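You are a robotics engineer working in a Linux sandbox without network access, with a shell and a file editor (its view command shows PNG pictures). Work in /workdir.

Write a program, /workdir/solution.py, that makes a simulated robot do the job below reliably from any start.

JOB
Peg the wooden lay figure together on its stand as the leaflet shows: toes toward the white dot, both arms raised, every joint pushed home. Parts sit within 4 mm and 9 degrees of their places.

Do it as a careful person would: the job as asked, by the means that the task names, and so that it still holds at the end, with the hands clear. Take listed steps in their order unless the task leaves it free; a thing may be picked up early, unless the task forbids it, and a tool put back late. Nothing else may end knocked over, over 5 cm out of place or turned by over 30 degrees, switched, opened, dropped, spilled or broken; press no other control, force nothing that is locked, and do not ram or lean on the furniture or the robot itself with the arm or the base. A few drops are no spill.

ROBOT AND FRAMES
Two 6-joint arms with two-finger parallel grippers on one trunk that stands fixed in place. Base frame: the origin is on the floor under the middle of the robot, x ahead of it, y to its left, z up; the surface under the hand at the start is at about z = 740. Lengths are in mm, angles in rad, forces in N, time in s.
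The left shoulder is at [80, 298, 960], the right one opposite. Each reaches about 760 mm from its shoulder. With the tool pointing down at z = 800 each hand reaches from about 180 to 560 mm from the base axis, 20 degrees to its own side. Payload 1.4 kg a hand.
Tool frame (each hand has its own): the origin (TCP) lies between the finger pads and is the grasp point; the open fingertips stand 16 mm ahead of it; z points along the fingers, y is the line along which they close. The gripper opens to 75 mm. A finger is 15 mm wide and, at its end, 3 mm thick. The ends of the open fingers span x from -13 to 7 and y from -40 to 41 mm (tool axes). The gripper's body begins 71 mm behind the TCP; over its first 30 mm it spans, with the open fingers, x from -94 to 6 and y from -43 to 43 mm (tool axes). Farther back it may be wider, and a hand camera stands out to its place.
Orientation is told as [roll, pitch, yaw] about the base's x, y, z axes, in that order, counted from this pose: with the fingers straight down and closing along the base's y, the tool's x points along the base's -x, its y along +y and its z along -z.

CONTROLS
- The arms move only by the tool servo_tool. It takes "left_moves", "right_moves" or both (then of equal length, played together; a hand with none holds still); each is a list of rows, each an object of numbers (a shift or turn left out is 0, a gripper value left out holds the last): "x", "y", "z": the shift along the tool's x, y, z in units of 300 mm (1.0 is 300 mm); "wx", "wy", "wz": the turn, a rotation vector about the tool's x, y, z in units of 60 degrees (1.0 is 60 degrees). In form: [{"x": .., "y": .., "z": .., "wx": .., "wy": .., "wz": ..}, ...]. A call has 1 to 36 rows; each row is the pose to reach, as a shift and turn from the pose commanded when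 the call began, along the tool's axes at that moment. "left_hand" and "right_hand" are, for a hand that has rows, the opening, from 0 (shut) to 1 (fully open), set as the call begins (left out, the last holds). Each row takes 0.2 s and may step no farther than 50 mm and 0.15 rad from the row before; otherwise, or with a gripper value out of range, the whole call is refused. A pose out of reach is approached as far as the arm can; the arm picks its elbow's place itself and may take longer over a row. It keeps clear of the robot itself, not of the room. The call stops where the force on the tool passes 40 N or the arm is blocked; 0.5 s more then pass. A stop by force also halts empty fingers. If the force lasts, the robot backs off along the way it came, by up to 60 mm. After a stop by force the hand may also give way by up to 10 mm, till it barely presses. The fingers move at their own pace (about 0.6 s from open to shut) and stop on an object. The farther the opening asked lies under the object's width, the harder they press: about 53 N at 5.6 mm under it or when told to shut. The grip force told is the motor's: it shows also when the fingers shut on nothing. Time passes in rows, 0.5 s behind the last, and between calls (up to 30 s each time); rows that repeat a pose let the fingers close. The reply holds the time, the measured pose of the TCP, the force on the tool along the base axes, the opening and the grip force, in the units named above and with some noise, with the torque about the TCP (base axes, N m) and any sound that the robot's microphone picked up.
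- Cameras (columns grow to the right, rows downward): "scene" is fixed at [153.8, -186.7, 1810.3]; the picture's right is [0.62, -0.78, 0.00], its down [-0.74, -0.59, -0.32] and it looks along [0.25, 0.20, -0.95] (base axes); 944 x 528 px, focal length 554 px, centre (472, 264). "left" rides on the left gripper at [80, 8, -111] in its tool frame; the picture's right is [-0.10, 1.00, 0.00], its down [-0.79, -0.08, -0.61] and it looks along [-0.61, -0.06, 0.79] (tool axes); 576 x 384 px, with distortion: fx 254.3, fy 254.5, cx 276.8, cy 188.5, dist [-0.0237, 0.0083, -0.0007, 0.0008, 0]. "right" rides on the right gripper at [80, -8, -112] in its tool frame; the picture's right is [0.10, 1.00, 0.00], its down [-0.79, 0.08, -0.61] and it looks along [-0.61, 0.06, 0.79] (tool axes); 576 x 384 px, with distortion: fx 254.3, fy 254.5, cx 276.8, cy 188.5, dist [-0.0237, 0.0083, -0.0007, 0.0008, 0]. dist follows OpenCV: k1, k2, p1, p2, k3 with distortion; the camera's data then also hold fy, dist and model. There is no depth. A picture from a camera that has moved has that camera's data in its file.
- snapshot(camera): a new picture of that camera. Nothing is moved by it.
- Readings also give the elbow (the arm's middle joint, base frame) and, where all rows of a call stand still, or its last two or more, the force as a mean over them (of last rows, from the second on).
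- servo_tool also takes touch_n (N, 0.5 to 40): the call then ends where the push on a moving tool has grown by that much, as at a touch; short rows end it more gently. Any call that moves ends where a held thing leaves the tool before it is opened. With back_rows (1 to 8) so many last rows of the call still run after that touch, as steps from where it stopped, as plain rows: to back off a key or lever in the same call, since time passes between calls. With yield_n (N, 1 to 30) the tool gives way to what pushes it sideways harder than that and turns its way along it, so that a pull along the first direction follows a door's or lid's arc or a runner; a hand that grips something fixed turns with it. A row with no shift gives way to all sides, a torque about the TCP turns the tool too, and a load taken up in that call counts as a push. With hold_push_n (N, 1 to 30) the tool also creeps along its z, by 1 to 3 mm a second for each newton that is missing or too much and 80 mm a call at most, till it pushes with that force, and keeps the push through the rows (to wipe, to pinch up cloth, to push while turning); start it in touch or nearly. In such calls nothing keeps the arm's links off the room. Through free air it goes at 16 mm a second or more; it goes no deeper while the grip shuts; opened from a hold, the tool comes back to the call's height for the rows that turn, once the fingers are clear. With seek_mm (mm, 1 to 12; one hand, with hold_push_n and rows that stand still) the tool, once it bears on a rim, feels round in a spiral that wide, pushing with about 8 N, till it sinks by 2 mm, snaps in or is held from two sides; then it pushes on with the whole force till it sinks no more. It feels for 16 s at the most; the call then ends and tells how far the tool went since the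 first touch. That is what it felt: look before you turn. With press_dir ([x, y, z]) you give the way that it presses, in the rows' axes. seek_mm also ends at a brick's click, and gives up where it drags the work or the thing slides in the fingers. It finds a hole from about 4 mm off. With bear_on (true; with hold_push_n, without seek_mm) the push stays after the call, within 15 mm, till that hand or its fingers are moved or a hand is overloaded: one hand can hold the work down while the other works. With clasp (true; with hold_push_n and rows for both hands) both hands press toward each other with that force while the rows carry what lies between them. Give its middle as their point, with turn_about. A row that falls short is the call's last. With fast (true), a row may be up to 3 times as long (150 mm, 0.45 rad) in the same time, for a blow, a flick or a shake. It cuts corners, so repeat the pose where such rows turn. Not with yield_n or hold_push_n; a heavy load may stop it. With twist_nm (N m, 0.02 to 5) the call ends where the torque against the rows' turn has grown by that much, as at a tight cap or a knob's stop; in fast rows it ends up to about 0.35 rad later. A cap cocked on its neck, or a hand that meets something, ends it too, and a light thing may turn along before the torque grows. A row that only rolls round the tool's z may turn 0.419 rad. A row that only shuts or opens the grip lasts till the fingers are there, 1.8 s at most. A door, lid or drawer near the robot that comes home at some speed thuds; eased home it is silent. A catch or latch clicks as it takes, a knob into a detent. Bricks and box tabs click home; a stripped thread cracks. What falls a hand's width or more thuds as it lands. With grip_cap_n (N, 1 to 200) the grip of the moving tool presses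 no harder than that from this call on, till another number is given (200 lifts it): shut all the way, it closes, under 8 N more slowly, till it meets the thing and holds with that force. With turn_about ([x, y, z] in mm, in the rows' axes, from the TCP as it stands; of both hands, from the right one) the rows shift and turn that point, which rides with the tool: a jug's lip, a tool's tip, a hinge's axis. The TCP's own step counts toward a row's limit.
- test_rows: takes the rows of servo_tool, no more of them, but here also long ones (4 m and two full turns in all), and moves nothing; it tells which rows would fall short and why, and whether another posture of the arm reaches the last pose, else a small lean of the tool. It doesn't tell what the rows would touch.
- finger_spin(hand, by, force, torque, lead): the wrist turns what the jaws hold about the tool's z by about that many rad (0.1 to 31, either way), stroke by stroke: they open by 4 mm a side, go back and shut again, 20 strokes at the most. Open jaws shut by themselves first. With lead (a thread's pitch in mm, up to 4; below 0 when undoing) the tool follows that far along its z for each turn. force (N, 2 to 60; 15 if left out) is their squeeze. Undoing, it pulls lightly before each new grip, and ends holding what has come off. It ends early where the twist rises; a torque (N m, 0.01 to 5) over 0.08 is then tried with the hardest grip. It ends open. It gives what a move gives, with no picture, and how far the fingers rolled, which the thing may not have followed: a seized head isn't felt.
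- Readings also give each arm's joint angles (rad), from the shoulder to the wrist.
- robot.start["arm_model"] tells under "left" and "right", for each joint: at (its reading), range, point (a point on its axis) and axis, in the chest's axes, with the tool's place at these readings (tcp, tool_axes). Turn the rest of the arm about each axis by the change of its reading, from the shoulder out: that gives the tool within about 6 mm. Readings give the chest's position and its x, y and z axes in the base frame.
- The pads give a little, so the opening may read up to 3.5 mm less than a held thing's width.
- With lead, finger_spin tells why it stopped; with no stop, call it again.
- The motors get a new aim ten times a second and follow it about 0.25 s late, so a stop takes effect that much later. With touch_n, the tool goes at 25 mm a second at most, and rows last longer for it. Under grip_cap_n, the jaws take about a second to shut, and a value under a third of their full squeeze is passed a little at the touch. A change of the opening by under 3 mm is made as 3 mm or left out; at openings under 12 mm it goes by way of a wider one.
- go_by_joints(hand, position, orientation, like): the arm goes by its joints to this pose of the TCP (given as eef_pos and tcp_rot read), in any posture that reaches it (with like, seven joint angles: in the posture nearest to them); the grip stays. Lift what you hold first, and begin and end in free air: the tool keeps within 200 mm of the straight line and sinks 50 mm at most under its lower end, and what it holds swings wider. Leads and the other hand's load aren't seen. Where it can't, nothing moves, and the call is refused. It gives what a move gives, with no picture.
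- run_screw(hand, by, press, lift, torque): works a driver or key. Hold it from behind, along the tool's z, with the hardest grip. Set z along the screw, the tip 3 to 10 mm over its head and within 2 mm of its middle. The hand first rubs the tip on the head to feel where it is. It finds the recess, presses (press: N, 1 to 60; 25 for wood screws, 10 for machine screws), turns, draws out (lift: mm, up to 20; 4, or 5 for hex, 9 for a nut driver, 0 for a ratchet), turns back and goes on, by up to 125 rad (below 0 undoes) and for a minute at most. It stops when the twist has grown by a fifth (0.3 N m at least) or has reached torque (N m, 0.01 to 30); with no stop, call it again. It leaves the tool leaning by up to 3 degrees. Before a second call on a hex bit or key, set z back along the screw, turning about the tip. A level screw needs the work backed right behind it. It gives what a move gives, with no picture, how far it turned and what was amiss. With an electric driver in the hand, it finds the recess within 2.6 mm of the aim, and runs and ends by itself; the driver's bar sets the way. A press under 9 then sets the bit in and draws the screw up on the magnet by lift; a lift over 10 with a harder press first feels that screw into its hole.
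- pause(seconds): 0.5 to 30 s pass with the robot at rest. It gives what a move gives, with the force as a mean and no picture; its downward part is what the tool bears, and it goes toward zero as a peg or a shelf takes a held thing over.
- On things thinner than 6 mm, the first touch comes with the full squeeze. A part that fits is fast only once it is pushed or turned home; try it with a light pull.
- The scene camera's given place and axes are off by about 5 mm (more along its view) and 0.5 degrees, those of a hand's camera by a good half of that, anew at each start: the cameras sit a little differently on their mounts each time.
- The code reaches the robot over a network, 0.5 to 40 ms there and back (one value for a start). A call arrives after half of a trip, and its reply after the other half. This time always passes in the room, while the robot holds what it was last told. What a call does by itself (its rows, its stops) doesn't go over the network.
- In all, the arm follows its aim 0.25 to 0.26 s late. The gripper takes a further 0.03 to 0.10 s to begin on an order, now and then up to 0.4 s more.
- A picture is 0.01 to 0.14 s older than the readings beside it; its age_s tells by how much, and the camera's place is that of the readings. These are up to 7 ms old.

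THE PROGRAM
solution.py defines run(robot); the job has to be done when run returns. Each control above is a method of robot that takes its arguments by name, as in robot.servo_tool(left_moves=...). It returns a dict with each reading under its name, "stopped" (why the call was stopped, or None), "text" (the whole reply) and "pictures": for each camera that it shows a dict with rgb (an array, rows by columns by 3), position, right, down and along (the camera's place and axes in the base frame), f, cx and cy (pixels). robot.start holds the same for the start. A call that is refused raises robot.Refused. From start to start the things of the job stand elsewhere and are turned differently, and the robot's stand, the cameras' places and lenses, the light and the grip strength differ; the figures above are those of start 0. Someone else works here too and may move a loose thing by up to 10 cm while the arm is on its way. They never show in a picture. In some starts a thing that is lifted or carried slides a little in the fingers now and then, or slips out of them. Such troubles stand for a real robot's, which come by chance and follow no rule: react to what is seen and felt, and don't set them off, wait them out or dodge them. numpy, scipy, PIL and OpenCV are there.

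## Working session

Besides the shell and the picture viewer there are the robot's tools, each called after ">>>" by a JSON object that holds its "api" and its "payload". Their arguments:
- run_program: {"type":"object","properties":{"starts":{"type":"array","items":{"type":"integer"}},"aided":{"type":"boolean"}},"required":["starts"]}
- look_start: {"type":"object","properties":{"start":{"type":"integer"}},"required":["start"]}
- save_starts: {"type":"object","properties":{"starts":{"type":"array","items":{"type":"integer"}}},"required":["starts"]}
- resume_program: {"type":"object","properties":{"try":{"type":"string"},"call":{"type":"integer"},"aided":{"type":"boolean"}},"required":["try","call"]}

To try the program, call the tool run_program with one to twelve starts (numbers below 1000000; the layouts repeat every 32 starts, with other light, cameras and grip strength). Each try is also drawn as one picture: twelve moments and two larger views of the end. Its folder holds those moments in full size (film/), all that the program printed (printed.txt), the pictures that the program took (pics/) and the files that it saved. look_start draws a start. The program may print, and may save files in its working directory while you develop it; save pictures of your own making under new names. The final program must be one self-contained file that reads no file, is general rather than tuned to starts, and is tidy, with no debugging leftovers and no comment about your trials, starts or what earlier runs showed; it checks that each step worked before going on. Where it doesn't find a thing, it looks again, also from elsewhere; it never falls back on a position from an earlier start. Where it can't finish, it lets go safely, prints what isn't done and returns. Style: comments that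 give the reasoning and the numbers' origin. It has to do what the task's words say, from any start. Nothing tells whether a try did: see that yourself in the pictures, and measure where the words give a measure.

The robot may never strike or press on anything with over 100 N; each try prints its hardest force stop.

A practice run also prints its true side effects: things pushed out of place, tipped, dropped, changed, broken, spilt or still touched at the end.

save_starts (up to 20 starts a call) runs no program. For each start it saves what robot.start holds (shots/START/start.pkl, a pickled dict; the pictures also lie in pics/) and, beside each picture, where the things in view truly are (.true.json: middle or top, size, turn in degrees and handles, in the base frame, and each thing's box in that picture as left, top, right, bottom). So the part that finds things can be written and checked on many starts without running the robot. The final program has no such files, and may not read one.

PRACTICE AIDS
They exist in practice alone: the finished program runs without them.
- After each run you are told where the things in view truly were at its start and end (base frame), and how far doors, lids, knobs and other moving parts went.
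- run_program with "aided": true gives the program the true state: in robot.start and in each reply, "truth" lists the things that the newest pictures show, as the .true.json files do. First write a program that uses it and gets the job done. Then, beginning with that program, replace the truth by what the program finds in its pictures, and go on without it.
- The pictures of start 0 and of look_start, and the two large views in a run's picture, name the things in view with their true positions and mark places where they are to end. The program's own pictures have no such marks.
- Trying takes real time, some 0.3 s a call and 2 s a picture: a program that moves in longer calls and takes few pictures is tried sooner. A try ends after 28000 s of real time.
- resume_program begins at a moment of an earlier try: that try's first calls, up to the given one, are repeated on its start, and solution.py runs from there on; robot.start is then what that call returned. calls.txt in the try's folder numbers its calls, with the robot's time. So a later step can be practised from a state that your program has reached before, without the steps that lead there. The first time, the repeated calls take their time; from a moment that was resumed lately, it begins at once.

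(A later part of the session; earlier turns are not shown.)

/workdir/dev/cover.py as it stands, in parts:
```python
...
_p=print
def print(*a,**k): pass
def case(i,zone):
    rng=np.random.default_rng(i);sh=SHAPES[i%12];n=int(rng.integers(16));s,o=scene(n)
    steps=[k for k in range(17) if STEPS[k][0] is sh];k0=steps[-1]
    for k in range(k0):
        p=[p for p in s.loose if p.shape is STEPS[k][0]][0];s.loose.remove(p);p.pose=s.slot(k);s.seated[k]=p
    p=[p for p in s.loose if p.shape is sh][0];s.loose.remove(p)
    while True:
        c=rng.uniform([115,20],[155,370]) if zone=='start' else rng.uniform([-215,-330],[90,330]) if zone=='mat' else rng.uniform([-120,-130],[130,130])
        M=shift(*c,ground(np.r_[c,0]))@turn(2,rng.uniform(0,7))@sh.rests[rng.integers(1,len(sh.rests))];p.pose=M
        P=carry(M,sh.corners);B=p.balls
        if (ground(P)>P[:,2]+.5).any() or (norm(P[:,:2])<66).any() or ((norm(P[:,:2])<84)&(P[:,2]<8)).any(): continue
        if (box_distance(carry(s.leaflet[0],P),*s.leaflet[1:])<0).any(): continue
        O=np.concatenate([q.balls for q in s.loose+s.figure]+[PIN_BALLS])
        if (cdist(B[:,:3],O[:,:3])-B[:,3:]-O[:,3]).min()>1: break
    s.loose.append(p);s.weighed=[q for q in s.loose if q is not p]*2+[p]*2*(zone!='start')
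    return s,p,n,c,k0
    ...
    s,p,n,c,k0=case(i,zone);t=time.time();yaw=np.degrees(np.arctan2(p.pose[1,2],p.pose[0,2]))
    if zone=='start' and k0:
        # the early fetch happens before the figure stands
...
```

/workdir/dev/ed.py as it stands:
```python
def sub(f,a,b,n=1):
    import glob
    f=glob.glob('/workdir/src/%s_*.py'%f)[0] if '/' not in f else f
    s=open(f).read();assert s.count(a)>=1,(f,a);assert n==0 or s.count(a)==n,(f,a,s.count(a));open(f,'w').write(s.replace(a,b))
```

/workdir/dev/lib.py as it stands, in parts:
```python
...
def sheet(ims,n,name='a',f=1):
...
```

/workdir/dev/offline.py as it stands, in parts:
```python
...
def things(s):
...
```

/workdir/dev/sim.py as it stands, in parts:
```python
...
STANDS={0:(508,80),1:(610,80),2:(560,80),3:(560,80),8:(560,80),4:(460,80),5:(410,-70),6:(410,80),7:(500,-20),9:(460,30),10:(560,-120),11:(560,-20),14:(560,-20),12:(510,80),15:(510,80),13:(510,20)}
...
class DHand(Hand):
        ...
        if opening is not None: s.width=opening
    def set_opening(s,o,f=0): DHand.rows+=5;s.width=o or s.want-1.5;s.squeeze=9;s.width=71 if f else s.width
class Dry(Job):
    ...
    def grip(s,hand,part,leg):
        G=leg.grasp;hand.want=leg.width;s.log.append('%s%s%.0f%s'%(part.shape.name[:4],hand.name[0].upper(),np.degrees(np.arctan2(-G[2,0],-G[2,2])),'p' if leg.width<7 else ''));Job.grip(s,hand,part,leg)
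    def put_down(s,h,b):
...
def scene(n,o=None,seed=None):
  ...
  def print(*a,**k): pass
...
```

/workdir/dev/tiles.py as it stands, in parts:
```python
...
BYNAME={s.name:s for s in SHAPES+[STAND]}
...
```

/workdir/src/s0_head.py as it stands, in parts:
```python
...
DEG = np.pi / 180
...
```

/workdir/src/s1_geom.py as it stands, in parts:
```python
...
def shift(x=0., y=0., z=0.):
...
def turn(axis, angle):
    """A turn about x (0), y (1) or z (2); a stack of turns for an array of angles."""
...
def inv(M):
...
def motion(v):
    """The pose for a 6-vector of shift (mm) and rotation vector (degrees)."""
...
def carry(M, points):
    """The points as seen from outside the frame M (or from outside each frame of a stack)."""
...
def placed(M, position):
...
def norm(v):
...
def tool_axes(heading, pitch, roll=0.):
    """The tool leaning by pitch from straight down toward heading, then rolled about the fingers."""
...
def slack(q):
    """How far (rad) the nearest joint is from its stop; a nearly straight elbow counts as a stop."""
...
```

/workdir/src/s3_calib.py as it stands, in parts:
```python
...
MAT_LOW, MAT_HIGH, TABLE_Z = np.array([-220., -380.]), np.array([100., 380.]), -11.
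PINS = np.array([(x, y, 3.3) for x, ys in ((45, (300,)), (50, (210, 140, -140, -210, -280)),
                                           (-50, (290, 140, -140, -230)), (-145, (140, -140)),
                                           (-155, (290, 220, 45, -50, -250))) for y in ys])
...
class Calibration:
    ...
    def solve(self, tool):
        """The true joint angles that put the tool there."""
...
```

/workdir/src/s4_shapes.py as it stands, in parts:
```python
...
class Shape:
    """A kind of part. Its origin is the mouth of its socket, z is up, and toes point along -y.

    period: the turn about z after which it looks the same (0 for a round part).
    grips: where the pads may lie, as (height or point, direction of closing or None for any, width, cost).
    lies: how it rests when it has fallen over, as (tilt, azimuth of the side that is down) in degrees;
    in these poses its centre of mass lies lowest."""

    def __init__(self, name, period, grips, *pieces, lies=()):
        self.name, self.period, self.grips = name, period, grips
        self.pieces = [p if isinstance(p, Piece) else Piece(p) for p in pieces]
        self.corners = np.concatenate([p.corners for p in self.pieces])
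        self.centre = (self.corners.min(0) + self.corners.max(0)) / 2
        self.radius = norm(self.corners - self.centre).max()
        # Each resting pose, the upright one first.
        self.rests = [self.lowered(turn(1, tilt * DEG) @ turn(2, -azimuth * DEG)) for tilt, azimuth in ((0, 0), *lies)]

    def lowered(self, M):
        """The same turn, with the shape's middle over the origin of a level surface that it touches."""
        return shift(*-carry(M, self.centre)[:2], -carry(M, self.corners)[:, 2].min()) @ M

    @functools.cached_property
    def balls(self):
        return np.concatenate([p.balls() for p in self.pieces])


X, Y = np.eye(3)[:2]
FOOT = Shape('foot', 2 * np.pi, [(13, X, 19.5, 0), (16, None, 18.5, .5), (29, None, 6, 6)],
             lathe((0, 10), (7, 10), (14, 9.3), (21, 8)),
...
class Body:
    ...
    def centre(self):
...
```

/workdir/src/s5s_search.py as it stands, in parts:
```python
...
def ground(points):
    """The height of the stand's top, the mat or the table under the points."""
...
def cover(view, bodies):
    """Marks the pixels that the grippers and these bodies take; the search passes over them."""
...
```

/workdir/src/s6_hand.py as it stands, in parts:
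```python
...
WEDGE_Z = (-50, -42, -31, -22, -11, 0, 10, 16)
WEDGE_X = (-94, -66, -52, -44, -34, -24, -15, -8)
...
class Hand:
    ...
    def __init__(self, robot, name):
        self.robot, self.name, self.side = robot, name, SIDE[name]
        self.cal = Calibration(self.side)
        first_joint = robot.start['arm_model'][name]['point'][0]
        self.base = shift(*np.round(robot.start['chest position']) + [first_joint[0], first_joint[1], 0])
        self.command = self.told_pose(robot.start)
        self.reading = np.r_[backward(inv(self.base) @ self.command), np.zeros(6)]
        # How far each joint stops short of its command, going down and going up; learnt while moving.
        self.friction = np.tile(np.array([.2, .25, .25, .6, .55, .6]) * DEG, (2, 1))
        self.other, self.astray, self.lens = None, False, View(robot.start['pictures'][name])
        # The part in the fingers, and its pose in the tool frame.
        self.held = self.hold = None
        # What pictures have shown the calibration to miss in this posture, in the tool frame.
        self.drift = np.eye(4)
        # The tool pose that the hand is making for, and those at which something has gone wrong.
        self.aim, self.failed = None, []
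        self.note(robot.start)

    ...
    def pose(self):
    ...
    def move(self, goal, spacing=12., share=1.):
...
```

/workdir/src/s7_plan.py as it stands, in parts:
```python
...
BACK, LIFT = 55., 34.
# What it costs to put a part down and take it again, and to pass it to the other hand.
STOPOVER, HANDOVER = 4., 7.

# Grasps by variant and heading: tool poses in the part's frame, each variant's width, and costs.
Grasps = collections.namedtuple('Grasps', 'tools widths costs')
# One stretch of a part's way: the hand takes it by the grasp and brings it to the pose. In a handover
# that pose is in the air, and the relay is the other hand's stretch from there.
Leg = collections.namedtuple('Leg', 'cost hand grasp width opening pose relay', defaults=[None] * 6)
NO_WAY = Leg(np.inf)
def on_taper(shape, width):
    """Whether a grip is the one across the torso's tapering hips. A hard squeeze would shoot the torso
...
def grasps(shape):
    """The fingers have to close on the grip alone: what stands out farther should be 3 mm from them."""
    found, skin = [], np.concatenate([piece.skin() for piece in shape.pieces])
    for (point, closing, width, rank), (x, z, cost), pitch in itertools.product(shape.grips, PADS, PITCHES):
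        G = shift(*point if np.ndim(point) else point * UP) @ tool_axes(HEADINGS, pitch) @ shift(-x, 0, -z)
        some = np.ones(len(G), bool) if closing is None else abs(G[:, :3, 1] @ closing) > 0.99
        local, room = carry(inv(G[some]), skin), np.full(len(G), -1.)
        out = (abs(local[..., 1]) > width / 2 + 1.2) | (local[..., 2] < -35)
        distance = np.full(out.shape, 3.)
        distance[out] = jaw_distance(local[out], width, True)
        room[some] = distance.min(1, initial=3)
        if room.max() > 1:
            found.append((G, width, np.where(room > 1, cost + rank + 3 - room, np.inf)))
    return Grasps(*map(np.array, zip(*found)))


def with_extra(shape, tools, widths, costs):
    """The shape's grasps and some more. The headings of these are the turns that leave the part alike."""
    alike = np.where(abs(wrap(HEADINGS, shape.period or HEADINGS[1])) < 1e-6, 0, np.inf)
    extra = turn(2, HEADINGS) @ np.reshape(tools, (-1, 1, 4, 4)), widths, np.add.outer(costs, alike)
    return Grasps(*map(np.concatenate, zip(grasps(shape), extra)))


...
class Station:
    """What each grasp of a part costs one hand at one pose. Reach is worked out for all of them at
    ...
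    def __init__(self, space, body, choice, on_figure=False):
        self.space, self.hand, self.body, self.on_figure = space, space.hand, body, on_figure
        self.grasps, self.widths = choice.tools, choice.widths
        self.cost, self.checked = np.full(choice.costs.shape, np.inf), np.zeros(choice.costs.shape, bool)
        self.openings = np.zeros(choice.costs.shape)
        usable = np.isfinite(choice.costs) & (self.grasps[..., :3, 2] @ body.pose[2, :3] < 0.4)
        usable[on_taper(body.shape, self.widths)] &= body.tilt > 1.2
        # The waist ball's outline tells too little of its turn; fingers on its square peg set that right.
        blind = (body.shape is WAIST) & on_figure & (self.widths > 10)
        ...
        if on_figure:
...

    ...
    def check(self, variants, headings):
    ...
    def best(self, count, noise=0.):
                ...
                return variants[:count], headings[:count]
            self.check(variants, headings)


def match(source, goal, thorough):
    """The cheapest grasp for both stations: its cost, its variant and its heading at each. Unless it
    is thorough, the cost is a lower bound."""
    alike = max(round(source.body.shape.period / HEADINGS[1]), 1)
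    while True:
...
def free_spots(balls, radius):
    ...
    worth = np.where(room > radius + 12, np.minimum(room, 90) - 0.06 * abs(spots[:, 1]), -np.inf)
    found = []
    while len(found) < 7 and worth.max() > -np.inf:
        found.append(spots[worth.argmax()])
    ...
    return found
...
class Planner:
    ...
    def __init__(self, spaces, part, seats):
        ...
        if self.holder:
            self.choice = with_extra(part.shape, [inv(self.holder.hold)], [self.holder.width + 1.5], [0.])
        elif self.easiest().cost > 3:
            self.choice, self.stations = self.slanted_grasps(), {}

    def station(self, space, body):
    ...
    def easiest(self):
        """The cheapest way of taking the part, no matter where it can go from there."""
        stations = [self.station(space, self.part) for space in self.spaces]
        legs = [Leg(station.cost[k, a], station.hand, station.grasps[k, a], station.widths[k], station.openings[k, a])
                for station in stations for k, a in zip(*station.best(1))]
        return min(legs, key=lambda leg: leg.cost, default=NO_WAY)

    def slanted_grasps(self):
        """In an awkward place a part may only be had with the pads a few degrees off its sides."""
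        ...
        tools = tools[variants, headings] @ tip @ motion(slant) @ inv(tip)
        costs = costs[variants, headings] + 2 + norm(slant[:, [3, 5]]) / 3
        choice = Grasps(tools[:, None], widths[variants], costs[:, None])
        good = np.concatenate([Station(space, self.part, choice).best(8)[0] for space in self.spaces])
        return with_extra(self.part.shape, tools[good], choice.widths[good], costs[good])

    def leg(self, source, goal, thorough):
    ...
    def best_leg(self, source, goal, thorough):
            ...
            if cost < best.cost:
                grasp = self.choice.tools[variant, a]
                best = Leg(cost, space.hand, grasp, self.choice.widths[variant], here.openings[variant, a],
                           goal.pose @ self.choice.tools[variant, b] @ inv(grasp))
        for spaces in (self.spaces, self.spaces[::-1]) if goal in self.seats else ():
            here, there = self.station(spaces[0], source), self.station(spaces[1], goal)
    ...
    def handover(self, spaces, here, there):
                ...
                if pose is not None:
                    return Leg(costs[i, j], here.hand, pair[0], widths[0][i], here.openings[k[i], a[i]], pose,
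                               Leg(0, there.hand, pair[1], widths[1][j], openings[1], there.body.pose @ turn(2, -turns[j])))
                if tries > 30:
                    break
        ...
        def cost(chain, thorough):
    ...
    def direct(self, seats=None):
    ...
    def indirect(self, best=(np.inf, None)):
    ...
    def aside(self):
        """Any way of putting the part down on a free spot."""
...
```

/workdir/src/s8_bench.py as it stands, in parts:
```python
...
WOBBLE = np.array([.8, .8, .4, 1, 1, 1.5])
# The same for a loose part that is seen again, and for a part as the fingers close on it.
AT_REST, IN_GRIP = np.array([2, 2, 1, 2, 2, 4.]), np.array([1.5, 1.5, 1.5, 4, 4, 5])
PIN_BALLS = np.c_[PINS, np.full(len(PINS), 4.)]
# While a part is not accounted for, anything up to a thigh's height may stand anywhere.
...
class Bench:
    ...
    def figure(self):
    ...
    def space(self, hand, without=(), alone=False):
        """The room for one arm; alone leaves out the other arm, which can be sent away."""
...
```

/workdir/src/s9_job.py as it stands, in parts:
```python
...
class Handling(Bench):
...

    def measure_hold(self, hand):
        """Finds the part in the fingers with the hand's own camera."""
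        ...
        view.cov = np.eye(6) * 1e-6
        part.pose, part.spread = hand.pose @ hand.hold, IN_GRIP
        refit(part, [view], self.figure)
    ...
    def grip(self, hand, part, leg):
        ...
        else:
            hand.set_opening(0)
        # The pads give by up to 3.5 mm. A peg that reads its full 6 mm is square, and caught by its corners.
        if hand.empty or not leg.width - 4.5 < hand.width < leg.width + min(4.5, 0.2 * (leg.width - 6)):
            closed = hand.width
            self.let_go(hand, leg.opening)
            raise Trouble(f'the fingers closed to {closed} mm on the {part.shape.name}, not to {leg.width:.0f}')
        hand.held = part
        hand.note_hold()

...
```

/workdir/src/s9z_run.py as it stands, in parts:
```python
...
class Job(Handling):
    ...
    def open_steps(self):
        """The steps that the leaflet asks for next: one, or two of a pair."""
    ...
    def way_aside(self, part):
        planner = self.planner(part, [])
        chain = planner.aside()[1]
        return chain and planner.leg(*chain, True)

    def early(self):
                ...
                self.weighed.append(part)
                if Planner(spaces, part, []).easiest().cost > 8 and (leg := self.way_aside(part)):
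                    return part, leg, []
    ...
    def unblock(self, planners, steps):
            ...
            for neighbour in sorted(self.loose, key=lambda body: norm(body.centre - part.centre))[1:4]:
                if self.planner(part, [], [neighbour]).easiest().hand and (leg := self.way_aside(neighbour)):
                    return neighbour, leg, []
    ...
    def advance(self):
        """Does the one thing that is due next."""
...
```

```bash
cd /workdir; sed -i 's/SHAPES\[i%12\]/SHAPES[i%11]/' dev/cover.py; (timeout 575 python3 dev/cover.py start 0 77 > /tmp/c1.txt 2>&1 &  timeout 575 python3 dev/cover.py mat 110 187 > /tmp/c2.txt 2>&1; wait); wc -l /tmp/c?.txt; grep -h -v ' ok ' /tmp/c1.txt /tmp/c2.txt | cut -c1-170; grep -h ' ok ' /tmp/c1.txt /tmp/c2.txt | grep -e LAY -e '!!' -e foot | cut -c1-200
```

```text
   77 /tmp/c1.txt
   77 /tmp/c2.txt
  154 total
0 FAIL foot L13 [126.  34.] yaw 7 cpu 3    !!no grasp gets the foot to its place
5 FAIL torso L10 [147. 200.] yaw 115 cpu 1    !!no grasp gets the torso to its place
8 FAIL arm L11 [154. 132.] yaw -44 cpu 4    !!no grasp gets the arm to its place
11 FAIL foot L2 [135. 231.] yaw 12 cpu 2    !!no grasp gets the foot to its place
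13 FAIL thigh L14 [149. 304.] yaw 105 cpu 8    !!no grasp gets the thigh to its place
15 FAIL waist ball L14 [148. 141.] yaw 18 cpu 4    !!no grasp gets the waist ball to its place
19 FAIL arm L9 [152. 116.] yaw 24 cpu 3    !!no grasp gets the arm to its place
20 FAIL forearm L14 [133.  63.] yaw -150 cpu 2    !!no grasp gets the forearm to its place
22 FAIL foot L12 [123.  51.] yaw -98 cpu 7    !!no grasp gets the foot to its place
23 FAIL shin L0 [141.  65.] yaw 46 cpu 6    !!no grasp gets the shin to its place
25 FAIL pelvis L8 [146.  62.] yaw 91 cpu 1    !!no grasp gets the pelvis to its place
26 FAIL waist ball L13 [124.  44.] yaw -74 cpu 7    !!no grasp gets the waist ball to its place
30 FAIL arm L1 [132.  52.] yaw -122 cpu 1    !!no grasp gets the arm to its place
31 FAIL forearm L8 [142.  34.] yaw 21 cpu 3    !!no grasp gets the forearm to its place
33 FAIL foot L14 [139. 146.] yaw -57 cpu 2    !!no grasp gets the foot to its place
34 FAIL shin L1 [150. 105.] yaw -99 cpu 5    !!no grasp gets the shin to its place
35 FAIL thigh L1 [151. 304.] yaw 3 cpu 1    !!no grasp gets the thigh to its place
37 FAIL waist ball L2 [141.  44.] yaw -78 cpu 4    !!no grasp gets the waist ball to its place
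38 FAIL torso L3 [152.  34.] yaw -25 cpu 19 torsL149(LAY) torsL150(LAY) torsL150(LAY) torsL150(LAY) torsL150(LAY) torsL150(LAY) torsL150(LAY) torsL150(LAY)
41 FAIL arm L10 [146.  64.] yaw -28 cpu 2    !!no grasp gets the arm to its place
42 FAIL forearm L1 [133. 321.] yaw -80 cpu 3    !!no grasp gets the forearm to its place
44 FAIL foot L10 [142. 236.] yaw 23 cpu 1    !!no grasp gets the foot to its place
45 FAIL shin L14 [139. 163.] yaw -91 cpu 8    !!no grasp gets the shin to its place
46 FAIL thigh L8 [118. 115.] yaw -111 cpu 12    !!no grasp gets the thigh to its place
47 FAIL pelvis L1 [145. 183.] yaw 42 cpu 0    !!no grasp gets the pelvis to its place
48 FAIL waist ball L2 [139. 200.] yaw -81 cpu 4    !!no grasp gets the waist ball to its place
52 FAIL arm L15 [138. 202.] yaw 3 cpu 2    !!no grasp gets the arm to its place
55 FAIL foot L15 [150.  96.] yaw 92 cpu 7    !!no grasp gets the foot to its place
58 FAIL pelvis L8 [150. 105.] yaw 84 cpu 1    !!no grasp gets the pelvis to its place
63 FAIL arm L7 [155.  89.] yaw -157 cpu 1    !!no grasp gets the arm to its place
65 FAIL hand L2 [136. 151.] yaw 92 cpu 1    !!no grasp gets the hand to its place
70 FAIL waist ball L10 [144. 133.] yaw 27 cpu 3    !!no grasp gets the waist ball to its place
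71 FAIL torso L15 [123.  36.] yaw -150 cpu 5    !!no grasp gets the torso to its place
74 FAIL arm L3 [138. 204.] yaw 2 cpu 1    !!no grasp gets the arm to its place
75 FAIL forearm L10 [121. 252.] yaw -86 cpu 4    !!no grasp gets the forearm to its place
118 FAIL arm L6 [ -53. -306.] yaw -90 cpu 3    !!no grasp gets the arm to its place
120 FAIL hand L5 [-198. -164.] yaw -98 cpu 3    !!no grasp gets the hand to its place
121 FAIL foot L4 [-124.  214.] yaw -127 cpu 11    !!no grasp gets the foot to its place
129 FAIL arm L8 [ 22. 193.] yaw 5 cpu 2    !!no grasp gets the arm to its place
132 FAIL foot L13 [  81. -138.] yaw 36 cpu 2    !!no grasp gets the foot to its place
140 FAIL arm L10 [   1. -309.] yaw 165 cpu 1    !!no grasp gets the arm to its place
143 FAIL foot L14 [  1. 252.] yaw 155 cpu 2    !!no grasp gets the foot to its place
151 FAIL arm L11 [-105.  138.] yaw -83 cpu 1    !!no grasp gets the arm to its place
162 FAIL arm L8 [-144.   96.] yaw -34 cpu 2    !!no grasp gets the arm to its place
173 FAIL arm L13 [-112.   88.] yaw -42 cpu 2    !!no grasp gets the arm to its place
184 FAIL arm L5 [-37. 251.] yaw -72 cpu 1    !!no grasp gets the arm to its place
27 ok   torso L0 [128.  62.] yaw 130 cpu 7 torsL-60(LAY) torsR135(LAY) torsL90p
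66 ok   foot L15 [143.  46.] yaw -110 cpu 77 footL99p(down)(early) footL105p(down) footL105p(down) footL90p(down)(tip) footL53p
110 ok   foot L9 [-142.  248.] yaw 28 cpu 26 footL83p(down)(tip) footL53p
154 ok   foot L4 [ -14. -195.] yaw 80 cpu 32 shinL45(down) footR90p(down)(tip) footL53p
159 ok   torso L14 [ 87. -77.] yaw 41 cpu 4 torsR135(LAY) torsR98p
165 ok   foot L9 [-39. 179.] yaw 18 cpu 16 footL90p(down)(tip) footL53p
170 ok   torso L12 [ 77. 237.] yaw 27 cpu 4 torsL150(LAY) torsL98p
176 ok   foot L3 [-170.  285.] yaw -11 cpu 17 footL83p(down)(tip) footL53p
```

```bash
cd /workdir; cat > /tmp/t.py <<'EOF'
import sys;sys.argv=['x']
exec(open('/workdir/dev/sim.py').read().split("if __name__")[0])
for n in range(16):
    if os.path.exists('/workdir/dev/found%d.pkl'%n):
        s,o=scene(n)
        for p in s.loose:
            if p.tilt>.5: print(n,p.shape.name,p.centre.round(),'base',p.pose[:3,3].round(),'yaw %.0f'%np.degrees(np.arctan2(p.pose[1,2],p.pose[0,2])),'tilt %.0f'%(p.tilt/DEG))
A=[]
for n in range(16):
    o=np.array([*STANDS[n],751.])
    A+=[np.r_[np.array(t['centre'])-o,t['centre'][:2]] for t in things(n) if t['name'][7:] in BYNAME]
A=np.array(A);im=np.full((700,1000,3),255,np.uint8)
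P=lambda x,y:(int(500-y),int(330-x))
cv2.rectangle(im,P(-220,-380),P(100,380),(0,0,0),1);cv2.circle(im,P(0,0),84,(0,0,0),1)
for a in A: cv2.circle(im,P(*a[:2]),3,(255,0,0) if a[3]>650 else (0,0,255),-1)
for p in PINS: cv2.circle(im,P(*p[:2]),4,(0,150,0),1)
sheet([im],1,'a')
EOF
python3 /tmp/t.py
```

```text
2 hand [-106.  402.   -4.] base [-106.  384.   -1.] yaw 90 tilt 100
2 torso [152. 331.   8.] base [117. 336.   5.] yaw -8 tilt 84
4 hand [134. 306.  -4.] base [116. 308.  -2.] yaw -7 tilt 96
5 torso [157. 309.   9.] base [122. 312.   6.] yaw -5 tilt 85
6 thigh [143. 114.   1.] base [104. 112.  -0.] yaw 3 tilt 88
14 thigh [140. 224.   1.] base [102. 225.   1.] yaw -2 tilt 89
```

View /workdir/v/a.png

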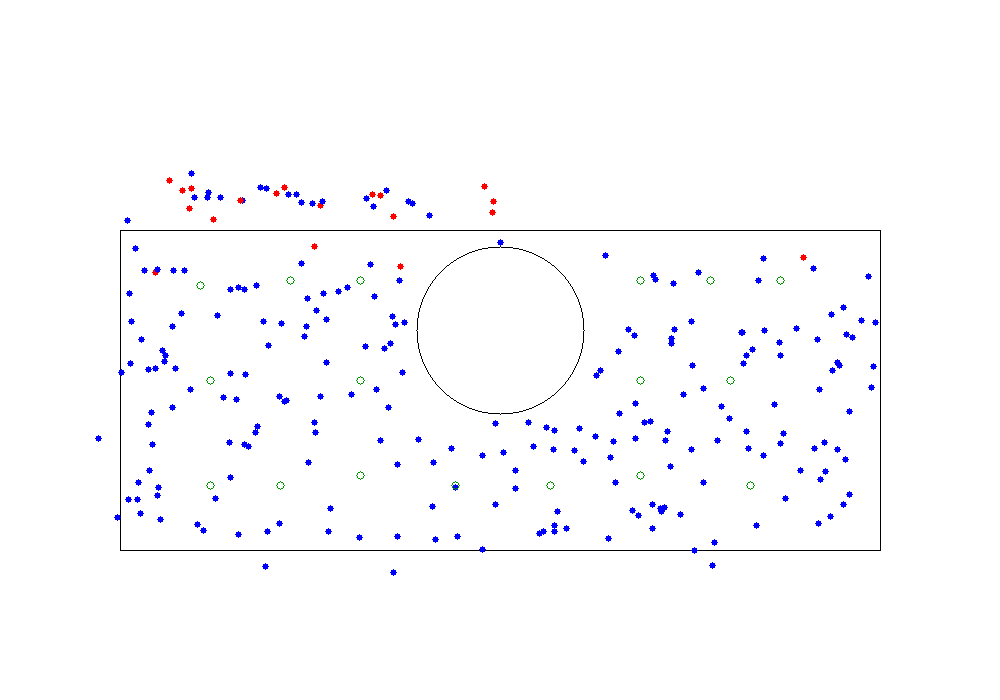

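```bash
cd /workdir; cat > /tmp/e3.py <<'EOF'
exec(open('/workdir/dev/ed.py').read())
sub('/workdir/dev/cover.py',"""        P=carry(M,sh.corners);B=p.balls
""","""        if zone=='edge':
            M=shift(0,0,TABLE_Z)@turn(2,rng.uniform(-12,12)*DEG)@sh.rests[rng.integers(1,len(sh.rests))];p.pose=M=shift(rng.uniform(101,122)-M[0,3],rng.uniform(20,370),0)@M;c=p.centre[:2]
        if zone=='up':
            c=rng.uniform([110,0],[145,375]);p.pose=M=shift(*c,TABLE_Z)@turn(2,rng.uniform(0,7))@sh.rests[0]
        if c[0]+o[0]>715: s,o=scene(0);return case(i+1100,zone)
        P=carry(M,sh.corners);B=p.balls
""")
sub('/workdir/dev/cover.py',"(zone!='start')","(zone not in FAR)")
sub('/workdir/dev/cover.py',"if zone=='start' and k0","if zone in FAR and k0")
sub('/workdir/dev/cover.py',"def case(i","FAR=('start','edge','up')\ndef case(i")
EOF
python3 /tmp/e3.py; (timeout 575 python3 dev/cover.py edge 0 99 > /tmp/c1.txt 2>&1 &  timeout 575 python3 dev/cover.py up 110 242 > /tmp/c2.txt 2>&1; wait); wc -l /tmp/c?.txt; grep -v ' ok ' /tmp/c1.txt /tmp/c2.txt | cut -c6-100; grep ' ok ' /tmp/c1.txt /tmp/c2.txt | grep -e LAY -e '!!' | cut -c6-200
```

```text
   79 /tmp/c1.txt
  132 /tmp/c2.txt
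  211 total
c1.txt:0 FAIL foot L13 [123. 178.] yaw -11 cpu 3    !!no grasp gets the foot to its place
c1.txt:5 FAIL torso L10 [144.  36.] yaw -11 cpu 3    !!no grasp gets the torso to its place
c1.txt:8 FAIL arm L11 [128. 150.] yaw 9 cpu 3    !!no grasp gets the arm to its place
c1.txt:11 FAIL foot L2 [123.  68.] yaw 0 cpu 2    !!no grasp gets the foot to its place
c1.txt:19 FAIL arm L9 [129. 209.] yaw -5 cpu 2    !!no grasp gets the arm to its place
c1.txt:20 FAIL forearm L14 [130.  55.] yaw -2 cpu 2    !!no grasp gets the forearm to its place
c1.txt:22 FAIL foot L12 [135. 313.] yaw -1 cpu 2    !!no grasp gets the foot to its place
c1.txt:30 FAIL arm L9 [131.  25.] yaw -6 cpu 4    !!no grasp gets the arm to its place
c1.txt:33 FAIL foot L14 [122.  25.] yaw -11 cpu 2    !!no grasp gets the foot to its place
c1.txt:34 FAIL shin L11 [145.  44.] yaw 10 cpu 2    !!no grasp gets the shin to its place
c1.txt:41 FAIL arm L10 [129. 231.] yaw 8 cpu 1    !!no grasp gets the arm to its place
c1.txt:44 FAIL foot L10 [123. 138.] yaw -8 cpu 3    !!no grasp gets the foot to its place
c1.txt:45 FAIL shin L2 [144.  60.] yaw 6 cpu 3    !!no grasp gets the shin to its place
c1.txt:52 FAIL arm L15 [123.  26.] yaw 1 cpu 3    !!no grasp gets the arm to its place
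c1.txt:55 FAIL foot L15 [132. 351.] yaw -0 cpu 2    !!no grasp gets the foot to its place
c1.txt:60 FAIL torso L2 [154. 367.] yaw 9 cpu 16 torsL150(LAY) torsL150(LAY) torsL150(LAY) tors
c1.txt:63 FAIL arm L7 [125. 121.] yaw -7 cpu 3    !!no grasp gets the arm to its place
c1.txt:66 FAIL foot L15 [120. 173.] yaw -1 cpu 3    !!no grasp gets the foot to its place
c1.txt:70 FAIL waist ball L10 [126.  93.] yaw 6 cpu 3    !!no grasp gets the waist ball to its 
c1.txt:74 FAIL arm L3 [130. 296.] yaw 11 cpu 2    !!no grasp gets the arm to its place
c1.txt:77 FAIL foot L0 [133.  52.] yaw -4 cpu 2    !!no grasp gets the foot to its place
c1.txt:16 ok   torso L8 [154. 319.] yaw 3 cpu 4 torsL128(LAY) torsL98p
c1.txt:27 ok   torso L0 [155. 126.] yaw -8 cpu 4 torsL128(LAY) torsL90p
c1.txt:38 ok   torso L3 [147. 238.] yaw -7 cpu 4 torsL128(LAY) torsL98p
c1.txt:49 ok   torso L0 [151. 369.] yaw 4 cpu 3 torsL150(LAY) torsL98p
c1.txt:71 ok   torso L15 [147.  90.] yaw -7 cpu 4 torsL120(LAY) torsL90p
```

```bash
cd /workdir; cat src/s0_head.py; sed -n 1,100p src/s1_geom.py; grep -n "on_taper" src/*
```

```text
"""Pegs the wooden lay figure together on its stand.

Lengths are in mm and angles in rad unless a name or comment says otherwise. All places are kept in
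the board frame: its origin lies on the mat under the stand's rod, z is up, and the white dot lies
toward -x. The board carries 17 small pins, which serve as the calibration target for both arms.
"""
import collections
import contextlib
import copy
import functools
import itertools

import cv2
import numpy as np
from scipy.linalg import block_diag
from scipy.spatial import ConvexHull, cKDTree
from scipy.spatial.distance import cdist
from scipy.spatial.transform import Rotation

cv2.setNumThreads(1)
DEG = np.pi / 180
UP = np.array([0., 0., 1.])


class Trouble(Exception):
    """A step did not work; the message says what was seen or felt."""


class NoWay(Trouble):
    """No free way or posture was found; nothing has moved."""


class NotFound(Trouble):
    """A part shows nowhere on the table."""


class Slipped(Trouble):
    """A part has left the fingers."""


# ---------------------------------------------------------------------------------------------
# Poses (4 x 4, also in stacks) and the arm's nominal kinematics
# ---------------------------------------------------------------------------------------------

def shift(x=0., y=0., z=0.):
    M = np.eye(4)
    M[:3, 3] = x, y, z
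    return M


def turn(axis, angle):
    """A turn about x (0), y (1) or z (2); a stack of turns for an array of angles."""
    angle = np.asarray(angle, float)
    M = np.zeros(angle.shape + (4, 4))
    i, j = (axis + 1) % 3, (axis + 2) % 3
    M[..., 3, 3] = M[..., axis, axis] = 1
    M[..., i, i] = M[..., j, j] = np.cos(angle)
    M[..., j, i] = np.sin(angle)
    M[..., i, j] = -M[..., j, i]
    return M


def inv(M):
    N = np.zeros_like(M)
    N[..., :3, :3] = np.swapaxes(M[..., :3, :3], -1, -2)
    N[..., :3, 3] = -(N[..., :3, :3] @ M[..., :3, 3:])[..., 0]
    N[..., 3, 3] = 1
    return N


def motion(v):
    """The pose for a 6-vector of shift (mm) and rotation vector (degrees)."""
    v = np.asarray(v, float)
    M = np.zeros(v.shape[:-1] + (4, 4))
    M[..., :3, :3] = Rotation.from_rotvec(v[..., 3:] * DEG).as_matrix()
    M[..., :3, 3] = v[..., :3]
    M[..., 3, 3] = 1
    return M


def gap(A, B):
    """The 6-vector that leads from A to B in A's axes: B = A @ motion(gap(A, B))."""
    D = inv(A) @ B
    return np.concatenate([D[..., :3, 3], Rotation.from_matrix(D[..., :3, :3]).as_rotvec() / DEG], -1)


def carry(M, points):
    """The points as seen from outside the frame M (or from outside each frame of a stack)."""
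    return np.asarray(points, float) @ np.swapaxes(M[..., :3, :3], -1, -2) + (
        M[..., None, :3, 3] if M.ndim > 2 else M[:3, 3])


def placed(M, position):
    M = M.copy()
    M[..., :3, 3] = position
    return M


def norm(v):
    return np.linalg.norm(v, axis=-1)


def unit(v):
    return v / np.maximum(norm(v), 1e-9)[..., None]


def wrap(angle, period=2 * np.pi):
    return (angle + period / 2) % period - period / 2


def grid(*axes):
    return np.stack(np.meshgrid(*axes, indexing='ij'), -1).reshape(-1, len(axes))


def box_distance(points, low, high):
    outside = np.maximum(low - points, points - high)
    return norm(np.maximum(outside, 0)) + np.minimum(outside.max(-1), 0)


def skew(v):
    return np.cross(np.eye(3), v[..., None, :])


def tool_axes(heading, pitch, roll=0.):
    """The tool leaning by pitch from straight down toward heading, then rolled about the fingers."""
    return turn(2, heading) @ turn(1, np.pi - np.asarray(pitch)) @ turn(2, roll)


# The chain of robot.start["arm_model"], turned back to zero readings: (axis, offset to the joint).
# Both arms are alike once the left one's first, fifth and sixth readings are negated.
CHAIN = ((2, (0, 0, 0)), (1, (20, 0, 0)), (1, (0, 0, 264)), (1, (-60, 0, 245)), (0, (0, 0, 74)), (2, (0, 0, 0)))
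WRIST_TO_TCP = np.array([44, 0, 166.3])
JOINT_LOW = np.array([-2.5, -1.536, 0.035, -1.536, -1.536, -2.059])
JOINT_HIGH = np.array([2.5, 2.059, 3.054, 1.536, 1.536, 2.059])
STRAIGHT_ELBOW = np.arctan2(60, 245)
SIDE = {'left': 1, 'right': -1}


def link_frames(q):
    """The frames of the six joints and of the tool, from the arm's root."""
src/s7_plan.py:25:def on_taper(shape, width):
src/s7_plan.py:70:        usable[on_taper(body.shape, self.widths)] &= body.tilt > 1.2
src/s7_plan.py:260:        firm = ~on_taper(shape, self.choice.widths[k])
src/s9_job.py:106:        if on_taper(part.shape, leg.width):
src/s9_job.py:138:        hand.move(shift(z=LIFT) @ hand.pose, 4 if on_taper(part.shape, leg.width) else 9, 0.5)
```

```bash
cd /workdir; cat > /tmp/e4.py <<'EOF'
exec(open('/workdir/dev/ed.py').read())
sub('s7','''STOPOVER, HANDOVER = 4., 7.
''','''STOPOVER, HANDOVER = 4., 7.
# From this cost on a grasp is a rough pinch: none of the part's grips, and not fit for the figure.
ROUGH = 24.
''')
sub('s7','''Leg = collections.namedtuple('Leg', 'cost hand grasp width opening pose relay', defaults=[None] * 6)''',
'''Leg = collections.namedtuple('Leg', 'cost hand grasp width opening rough pose relay', defaults=[None] * 7)''')
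sub('s7','''    found, skin = [], np.concatenate([piece.skin() for piece in shape.pieces])
''','''    found = []
''')
sub('s7','carry(inv(G[some]), skin)','carry(inv(G[some]), shape.skin)')
sub('s4','''    @functools.cached_property
    def balls(self):
''','''    @functools.cached_property
    def skin(self):
        return np.concatenate([p.skin() for p in self.pieces])

    @functools.cached_property
    def balls(self):
''')
sub('s7','''def with_extra(''','''def pinch(points):
    """How closing fingers meet these points of the tool frame: the middle and the width of what they
    hold, and how likely that is to turn or squirt out of them (1 is too likely)."""
    def contacts(x, z):
        x, z = points[:, 0] + x, points[:, 2] + z
        held = points[(x < 6.5) & (x > np.interp(z, WEDGE_Z, WEDGE_X)) & (z < 16)]
        return np.array([held[y > y.max() - 0.7].mean(0) for y in (-held[:, 1], held[:, 1])]) if len(held) else np.zeros((2, 3))

    a, b = contacts(0, 0)
    width = b[1] - a[1] + 0.5
    narrowing = max(width - np.ptp(contacts(*step)[:, 1]) for step in ((3, 0), (-3, 0), (0, 3)))
    return (a[1] + b[1]) / 2, width, max(narrowing / 1.8, norm((b - a)[::2]) / width / 0.6, -min(a[2], b[2]) / 10)


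def with_extra(''')
sub('s7','''        self.grasps, self.widths = choice.tools, choice.widths
''','''        self.grasps, self.widths, self.rough = choice.tools, choice.widths, choice.costs >= ROUGH
''')
sub('s7','''usable = np.isfinite(choice.costs) & (self.grasps[..., :3, 2] @ body.pose[2, :3] < 0.4)''',
'''usable = (choice.costs < (ROUGH if on_figure else np.inf)) & (self.grasps[..., :3, 2] @ body.pose[2, :3] < 0.4)''')
sub('s7','''            self.check(variants, headings)

''','''            self.check(variants, headings)

    def leg(self, *index):
        """The taking of the part by the grasp of that variant and heading."""
        return Leg(self.cost[index], self.hand, self.grasps[index], self.widths[index[0]], self.openings[index], self.rough[index])

''')
sub('s7','''[self.holder.width + 1.5], [0.])
        elif self.easiest().cost > 3:
            self.choice, self.stations = self.slanted_grasps(), {}
''','''[self.holder.width + 1.5], [ROUGH * self.holder.rough])
        elif self.easiest().cost > 3:
            extra = [self.best_few(*more()) for more in (self.slanted_grasps, self.pinches)]
            self.choice, self.stations = with_extra(part.shape, *map(np.concatenate, zip(*extra))), {}
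''')
sub('s7','''        legs = [Leg(station.cost[k, a], station.hand, station.grasps[k, a], station.widths[k], station.openings[k, a])
                for station in stations for k, a in zip(*station.best(1))]
''','''        legs = [station.leg(*index) for station in stations for index in zip(*station.best(1))]
''')
sub('s7','''        costs = costs[variants, headings] + 2 + norm(slant[:, [3, 5]]) / 3
        choice = Grasps(tools[:, None], widths[variants], costs[:, None])
        good = np.concatenate([Station(space, self.part, choice).best(8)[0] for space in self.spaces])
        return with_extra(self.part.shape, tools[good], choice.widths[good], costs[good])
''','''        return tools, widths[variants], costs[variants, headings] + 2 + norm(slant[:, [3, 5]]) / 3

    def pinches(self):
        """Failing that, any pinch that is likely to hold serves to shift it."""
        part, random, count = self.part, np.random.default_rng(0), 40000
        heading, pitch, roll, x, z = random.uniform((-np.pi, -.7, -.5, -4, 5), (np.pi, 1.15, .5, 3, 13), (count, 5)).T
        tools = placed(tool_axes(heading, pitch) @ turn(0, roll), random.choice(part.balls[:, :3], count))
        tools = tools @ motion(-np.outer(x, np.eye(6)[0]) - np.outer(z, np.eye(6)[2]))
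        tips = carry(tools, [(x, y, 16) for x in (6.5, -8) for y in (10, -10)])
        tools = tools[(tips[..., 2] > ground(part.centre) + 1.5).all(1)]
        tools = tools[np.maximum(*[slack(space.hand.cal.solve(tools)) for space in self.spaces]) > 0.04][:2500]
        found = [(np.eye(4), 0, np.inf)]
        for tool in inv(part.pose) @ tools:
            middle, width, flaw = pinch(carry(inv(tool), part.shape.skin))
            if flaw < 1 and 5 < width < 59:
                lever = norm(carry(tool, (0, middle, 8)) - part.shape.centre)
                found.append((tool @ shift(y=middle), 2 * round(width / 2), ROUGH + 12 * flaw + lever / 8))
        return map(np.array, zip(*found))

    def best_few(self, tools, widths, costs):
        """Of some more grasps, those that each hand takes the part by most easily."""
        choice = Grasps(tools[:, None], widths, costs[:, None])
        good = np.concatenate([Station(space, self.part, choice).best(8)[0] for space in self.spaces])
        return tools[good], widths[good], costs[good]
''')
sub('s7','''                grasp = self.choice.tools[variant, a]
                best = Leg(cost, space.hand, grasp, self.choice.widths[variant], here.openings[variant, a],
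                           goal.pose @ self.choice.tools[variant, b] @ inv(grasp))
''','''                best = here.leg(variant, a)
                best = best._replace(cost=cost, pose=goal.pose @ self.choice.tools[variant, b] @ inv(best.grasp))
''')
sub('s7','''                    return Leg(costs[i, j], here.hand, pair[0], widths[0][i], here.openings[k[i], a[i]], pose,
                               Leg(0, there.hand, pair[1], widths[1][j], openings[1], there.body.pose @ turn(2, -turns[j])))
''','''                    relay = Leg(0, there.hand, pair[1], widths[1][j], openings[1], False, there.body.pose @ turn(2, -turns[j]))
                    return here.leg(k[i], a[i])._replace(cost=costs[i, j], pose=pose, relay=relay)
''')
sub('s6','''        # The part in the fingers, and its pose in the tool frame.
        self.held = self.hold = None
''','''        # The part in the fingers, its pose in the tool frame, and whether it is only roughly pinched.
        self.held, self.hold, self.rough = None, None, False
''')
sub('s9','''        else:
            hand.set_opening(0)
        # The pads give by up to 3.5 mm. A peg that reads its full 6 mm is square, and caught by its corners.
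        if hand.empty or not leg.width - 4.5 < hand.width < leg.width + min(4.5, 0.2 * (leg.width - 6)):
''','''        else:
            hand.set_opening(0, 15 if leg.rough else 200)
        # The pads give by up to 3.5 mm. A peg that reads its full 6 mm is square, and caught by its corners.
        if hand.empty or not (leg.rough or -4.5 < hand.width - leg.width < min(4.5, 0.2 * (leg.width - 6))):
''')
sub('s9','''        hand.held = part
''','''        hand.held, hand.rough = part, leg.rough
''')
sub('s9','''        hand.move(shift(z=LIFT) @ hand.pose, 4 if on_taper(part.shape, leg.width) else 9, 0.5)
        self.measure_hold(hand)
''','''        hand.move(shift(z=LIFT) @ hand.pose, 4 if leg.rough or on_taper(part.shape, leg.width) else 9, 0.5)
        self.measure_hold(hand, PINCHED if leg.rough else IN_GRIP)
''')
sub('s9','''    def measure_hold(self, hand):''','''    def measure_hold(self, hand, spread=IN_GRIP):''')
sub('s9','hand.pose @ hand.hold, IN_GRIP','hand.pose @ hand.hold, spread')
sub('s8','''# The same for a loose part that is seen again, and for a part as the fingers close on it.
AT_REST, IN_GRIP = np.array([2, 2, 1, 2, 2, 4.]), np.array([1.5, 1.5, 1.5, 4, 4, 5])
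''','''# The same for a loose part that is seen again, and for a part as the fingers close on a grip or pinch it.
AT_REST, IN_GRIP, PINCHED = np.array([(2, 2, 1, 2, 2, 4), (1.5, 1.5, 1.5, 4, 4, 5), (3, 3, 2, 7, 7, 14)])
''')
sub('s9z','''        planner = self.planner(part, [])
        chain = planner.aside()[1]
        return chain and planner.leg(*chain, True)
''','''        """How to take a part that only has to get to a free spot."""
        planner = self.planner(part, [])
        chain = planner.aside()[1]
        return planner.leg(*chain, True) if chain else planner.easiest()
''')
sub('s9z','(leg := self.way_aside(part)):','(leg := self.way_aside(part)).hand:')
sub('s9z','(leg := self.way_aside(neighbour)):','(leg := self.way_aside(neighbour)).hand:')
sub('/workdir/dev/sim.py',"'p' if leg.width<7 else ''","'R%d'%leg.width if leg.rough else 'p' if leg.width<7 else ''")
sub('/workdir/dev/sim.py',"s.width=71 if f else s.width","s.width=71 if f==6 else s.width")
EOF
python3 /tmp/e4.py; (timeout 575 python3 dev/cover.py edge 0,5,8,11,19,20,22,30,33,34,41,44,45,52,55,60,63,66,70,74,77 > /tmp/c1.txt 2>&1 &  timeout 575 python3 dev/cover.py mat 118,120,121,129,132,140,143,151,162,173,184,110,154,159,165,170,176 > /tmp/c2.txt 2>&1; wait); cut -c1-190 /tmp/c1.txt /tmp/c2.txt
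```

```text
0 ok   foot L13 [123. 178.] yaw -11 cpu 8 footL134R48(down)(early) footR-52R48(over) footL60p
5 FAIL torso L10 [144.  36.] yaw -11 cpu 6    !!no grasp gets the torso to its place
8 FAIL arm L11 [128. 150.] yaw 9 cpu 4    !!no grasp gets the arm to its place
11 ok   foot L2 [123.  68.] yaw 0 cpu 8 footL137R48(down)(early) footR141R48(over) footL53p
19 ok   arm L9 [129. 209.] yaw -5 cpu 4 armL-177R18(over) armR98p
20 FAIL forearm L14 [130.  55.] yaw -2 cpu 3    !!no grasp gets the forearm to its place
22 ok   foot L12 [135. 313.] yaw -1 cpu 3 footL134R48(over) footR68p
30 ok   arm L9 [131.  25.] yaw -6 cpu 9 armL-174R22(down)(early) armR-151R18(over) armL45(2nd)
33 FAIL foot L14 [122.  25.] yaw -11 cpu 3    !!no grasp gets the foot to its place
34 FAIL shin L11 [145.  44.] yaw 10 cpu 3    !!no grasp gets the shin to its place
41 FAIL arm L10 [129. 231.] yaw 8 cpu 2    !!no grasp gets the arm to its place
44 ok   foot L10 [123. 138.] yaw -8 cpu 7 footL144R48(down)(early) footR131R48(over) footL60p
45 ok   shin L2 [144.  60.] yaw 6 cpu 27 shinL133R32(down)(early) shinL135(over) shinR83(2nd)
52 FAIL arm L15 [123.  26.] yaw 1 cpu 6    !!no grasp gets the arm to its place
55 ok   foot L15 [132. 351.] yaw -0 cpu 3 footL162R14(over) footR68p
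60 FAIL torso L2 [154. 367.] yaw 9 cpu 18 torsL150(LAY) torsL150(LAY) torsL150(LAY) torsL150(LAY) torsL150(LAY) torsL150(LAY) torsL150(LAY) torsL150(LAY)
63 ok   arm L7 [125. 121.] yaw -7 cpu 7 armL173R20(down)(early) armR-151R22(over) armL68(2nd)
66 ok   foot L15 [120. 173.] yaw -1 cpu 10 footL126R48(down)(early) footR94R48(over) footL60p(2nd)
70 ok   waist ball L10 [126.  93.] yaw 6 cpu 120 waisR170R30(down)(early) waisR135(down) waisL150(over) waisR90p
74 FAIL arm L3 [130. 296.] yaw 11 cpu 3    !!no grasp gets the arm to its place
77 ok   foot L0 [133.  52.] yaw -4 cpu 10 footL137R48(down)(early) footL144R48(over) footR60p
118 ok   arm L6 [ -53. -306.] yaw -90 cpu 6 armR-165R18(over) armL45(2nd)
120 ok   hand L5 [-198. -164.] yaw -98 cpu 23 handR-152R36(down) handL98
121 ok   foot L4 [-124.  214.] yaw -127 cpu 7 footR-52R48(over) footL60p
129 ok   arm L8 [ 22. 193.] yaw 5 cpu 30 armL-169R18(down) armR-154R22(over) armL75(2nd)
132 ok   foot L13 [  81. -138.] yaw 36 cpu 4 footR117R48(over) footL60p
140 ok   arm L10 [   1. -309.] yaw 165 cpu 11 armR-156R18(over) armL98
143 ok   foot L14 [  1. 252.] yaw 155 cpu 7 footL-77R48(over) footR60p
151 ok   arm L11 [-105.  138.] yaw -83 cpu 5 armR-146R18(over) armL98
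162 ok   arm L8 [-144.   96.] yaw -34 cpu 6 armR-127R18(over) armL75(2nd)
173 ok   arm L13 [-112.   88.] yaw -42 cpu 5 armR-130R22(over) armL53(2nd)
184 ok   arm L5 [-37. 251.] yaw -72 cpu 11 armR-140R18(over) armL45(2nd)
110 ok   foot L9 [-142.  248.] yaw 28 cpu 8 footR147R16(over) footL68p
154 ok   foot L4 [ -14. -195.] yaw 80 cpu 7 footR111R48(over) footL60p
159 ok   torso L14 [ 87. -77.] yaw 41 cpu 8 torsR135(LAY) torsR98p
165 ok   foot L9 [-39. 179.] yaw 18 cpu 6 footR140R48(over) footL60p
170 ok   torso L12 [ 77. 237.] yaw 27 cpu 4 torsL150(LAY) torsL98p
176 ok   foot L3 [-170.  285.] yaw -11 cpu 22 footL83p(down)(tip) footL53p
```

```bash
cd /workdir; cat > /tmp/t.py <<'EOF'
import sys;sys.argv=['x']
exec(open('/workdir/dev/cover.py').read().split("if __name__=='__main__':\n  zone")[0])
s,p,n,c,k0=case(60,'edge')
for r in range(3):
    s.advance();_p(p.centre,p.tilt/DEG,p.pose[:3,2],s.log)
    P=s.planner(p,s.open_steps());_p(P.easiest()[:1],P.direct()[0],P.indirect()[0],P.aside()[0],[x[0].centre for x in P.stopovers])
EOF
python3 /tmp/t.py; grep -n -i "tors" runs/029_start2/*.txt runs/030_start5/*.txt | grep -v -e truth -e "figure torso" | cut -c1-200 | head -20; cat dev/rec.py | head -70
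```

```text
[-148.56   77.23   21.21] 107.0 [ 0.89 -0.36 -0.29] ['torsL150(LAY)']
(np.float64(2.6558659007282173),) inf 15.6606656076438 6.162573537084909 [array([-180.,   90.,   35.]), array([-180.,    0.,   35.]), array([  0., 180.,  35.]), array([-90., 210.,  35.]), array([  0., 255.,  35.]), array([ -60., -285.,   35.]), array([-180., -195.,   35.])]
[-148.56   77.23   21.21] 107.00000000000003 [ 0.89 -0.36 -0.29] ['torsL150(LAY)', 'torsL150(LAY)']
(np.float64(2.6558659007282173),) inf 15.6606656076438 6.162573537084909 [array([-180.,   90.,   35.]), array([-180.,    0.,   35.]), array([  0., 180.,  35.]), array([-90., 210.,  35.]), array([  0., 255.,  35.]), array([ -60., -285.,   35.]), array([-180., -195.,   35.])]
[-148.56   77.23   21.21] 107.00000000000006 [ 0.89 -0.36 -0.29] ['torsL150(LAY)', 'torsL150(LAY)', 'torsL150(LAY)']
(np.float64(2.6558659007282173),) inf 15.6606656076438 6.162573537084909 [array([-180.,   90.,   35.]), array([-180.,    0.,   35.]), array([  0., 180.,  35.]), array([-90., 210.,  35.]), array([  0., 255.,  35.]), array([ -60., -285.,   35.]), array([-180., -195.,   35.])]
runs/029_start2/out.txt:1:PICK torso left [151. 331.   8.] pitch 135 w 70/75 cost 6.7 call 352 t 492
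runs/029_start2/out.txt:5:TROUBLE the torso has left the left hand call 362 t 510 [133. 339.  27.] [-12. -98. 247.]
runs/029_start2/out.txt:8:STOCK 4 views; wanted ['torso'] lost [] found 1 tors(162 336 t85 s0.75) call 390 t 563
runs/029_start2/out.txt:10:PICK torso left [163. 336.   8.] pitch 135 w 70/75 cost 7.2 call 390 t 563
runs/029_start2/out.txt:18:STOCK 4 views; wanted ['torso'] lost [] found 1 tors(-157 80 t85 s0.94) call 422 t 634
runs/029_start2/out.txt:20:PICK torso left [-157.   80.   19.] pitch 98 w 6/26 cost 6.4 call 422 t 634
runs/029_start2/printed.txt:1:Setback: the torso has left the left hand.
runs/030_start5/out.txt:1:STOCK 23 views; wanted 17 lost [] found 17 fore(117 70 t1 s0.79) tors(158 309 t86 s0.78) call 51 t 87
runs/030_start5/out.txt:188:PICK torso left [159. 309.   8.] pitch 105 w 6/26 cost 9.2 call 397 t 570
import pickle,time
LOG=[]
class Rec:
    """records every call"""
    def __init__(s,robot):
        s._r=robot;s.start=robot.start;s.Refused=robot.Refused;s.n=0;s.tag='';LOG.append(dict(kind='start',r=robot.start))
    def __getattr__(s,name):
        def call(**kw):
            t=time.time();r=getattr(s._r,name)(**kw);s.n+=1;s.last=r
            LOG.append(dict(kind=name,kw=kw,r={k:v for k,v in r.items() if k!="pictures"},n=s.n,real=time.time()-t,tag=s.tag));return r
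        return call
def save(): pickle.dump(LOG,open('log.pkl','wb'))
OUT=open('out.txt','w')
def say(*a): print(*a,file=OUT,flush=True)
np.set_printoptions(precision=2,suppress=True,linewidth=170)
def extra(r): return [l for l in r['text'].split('\n') if not l.startswith(('clock','left_','right_','chest','stops so','left joints','right joints'))]
```

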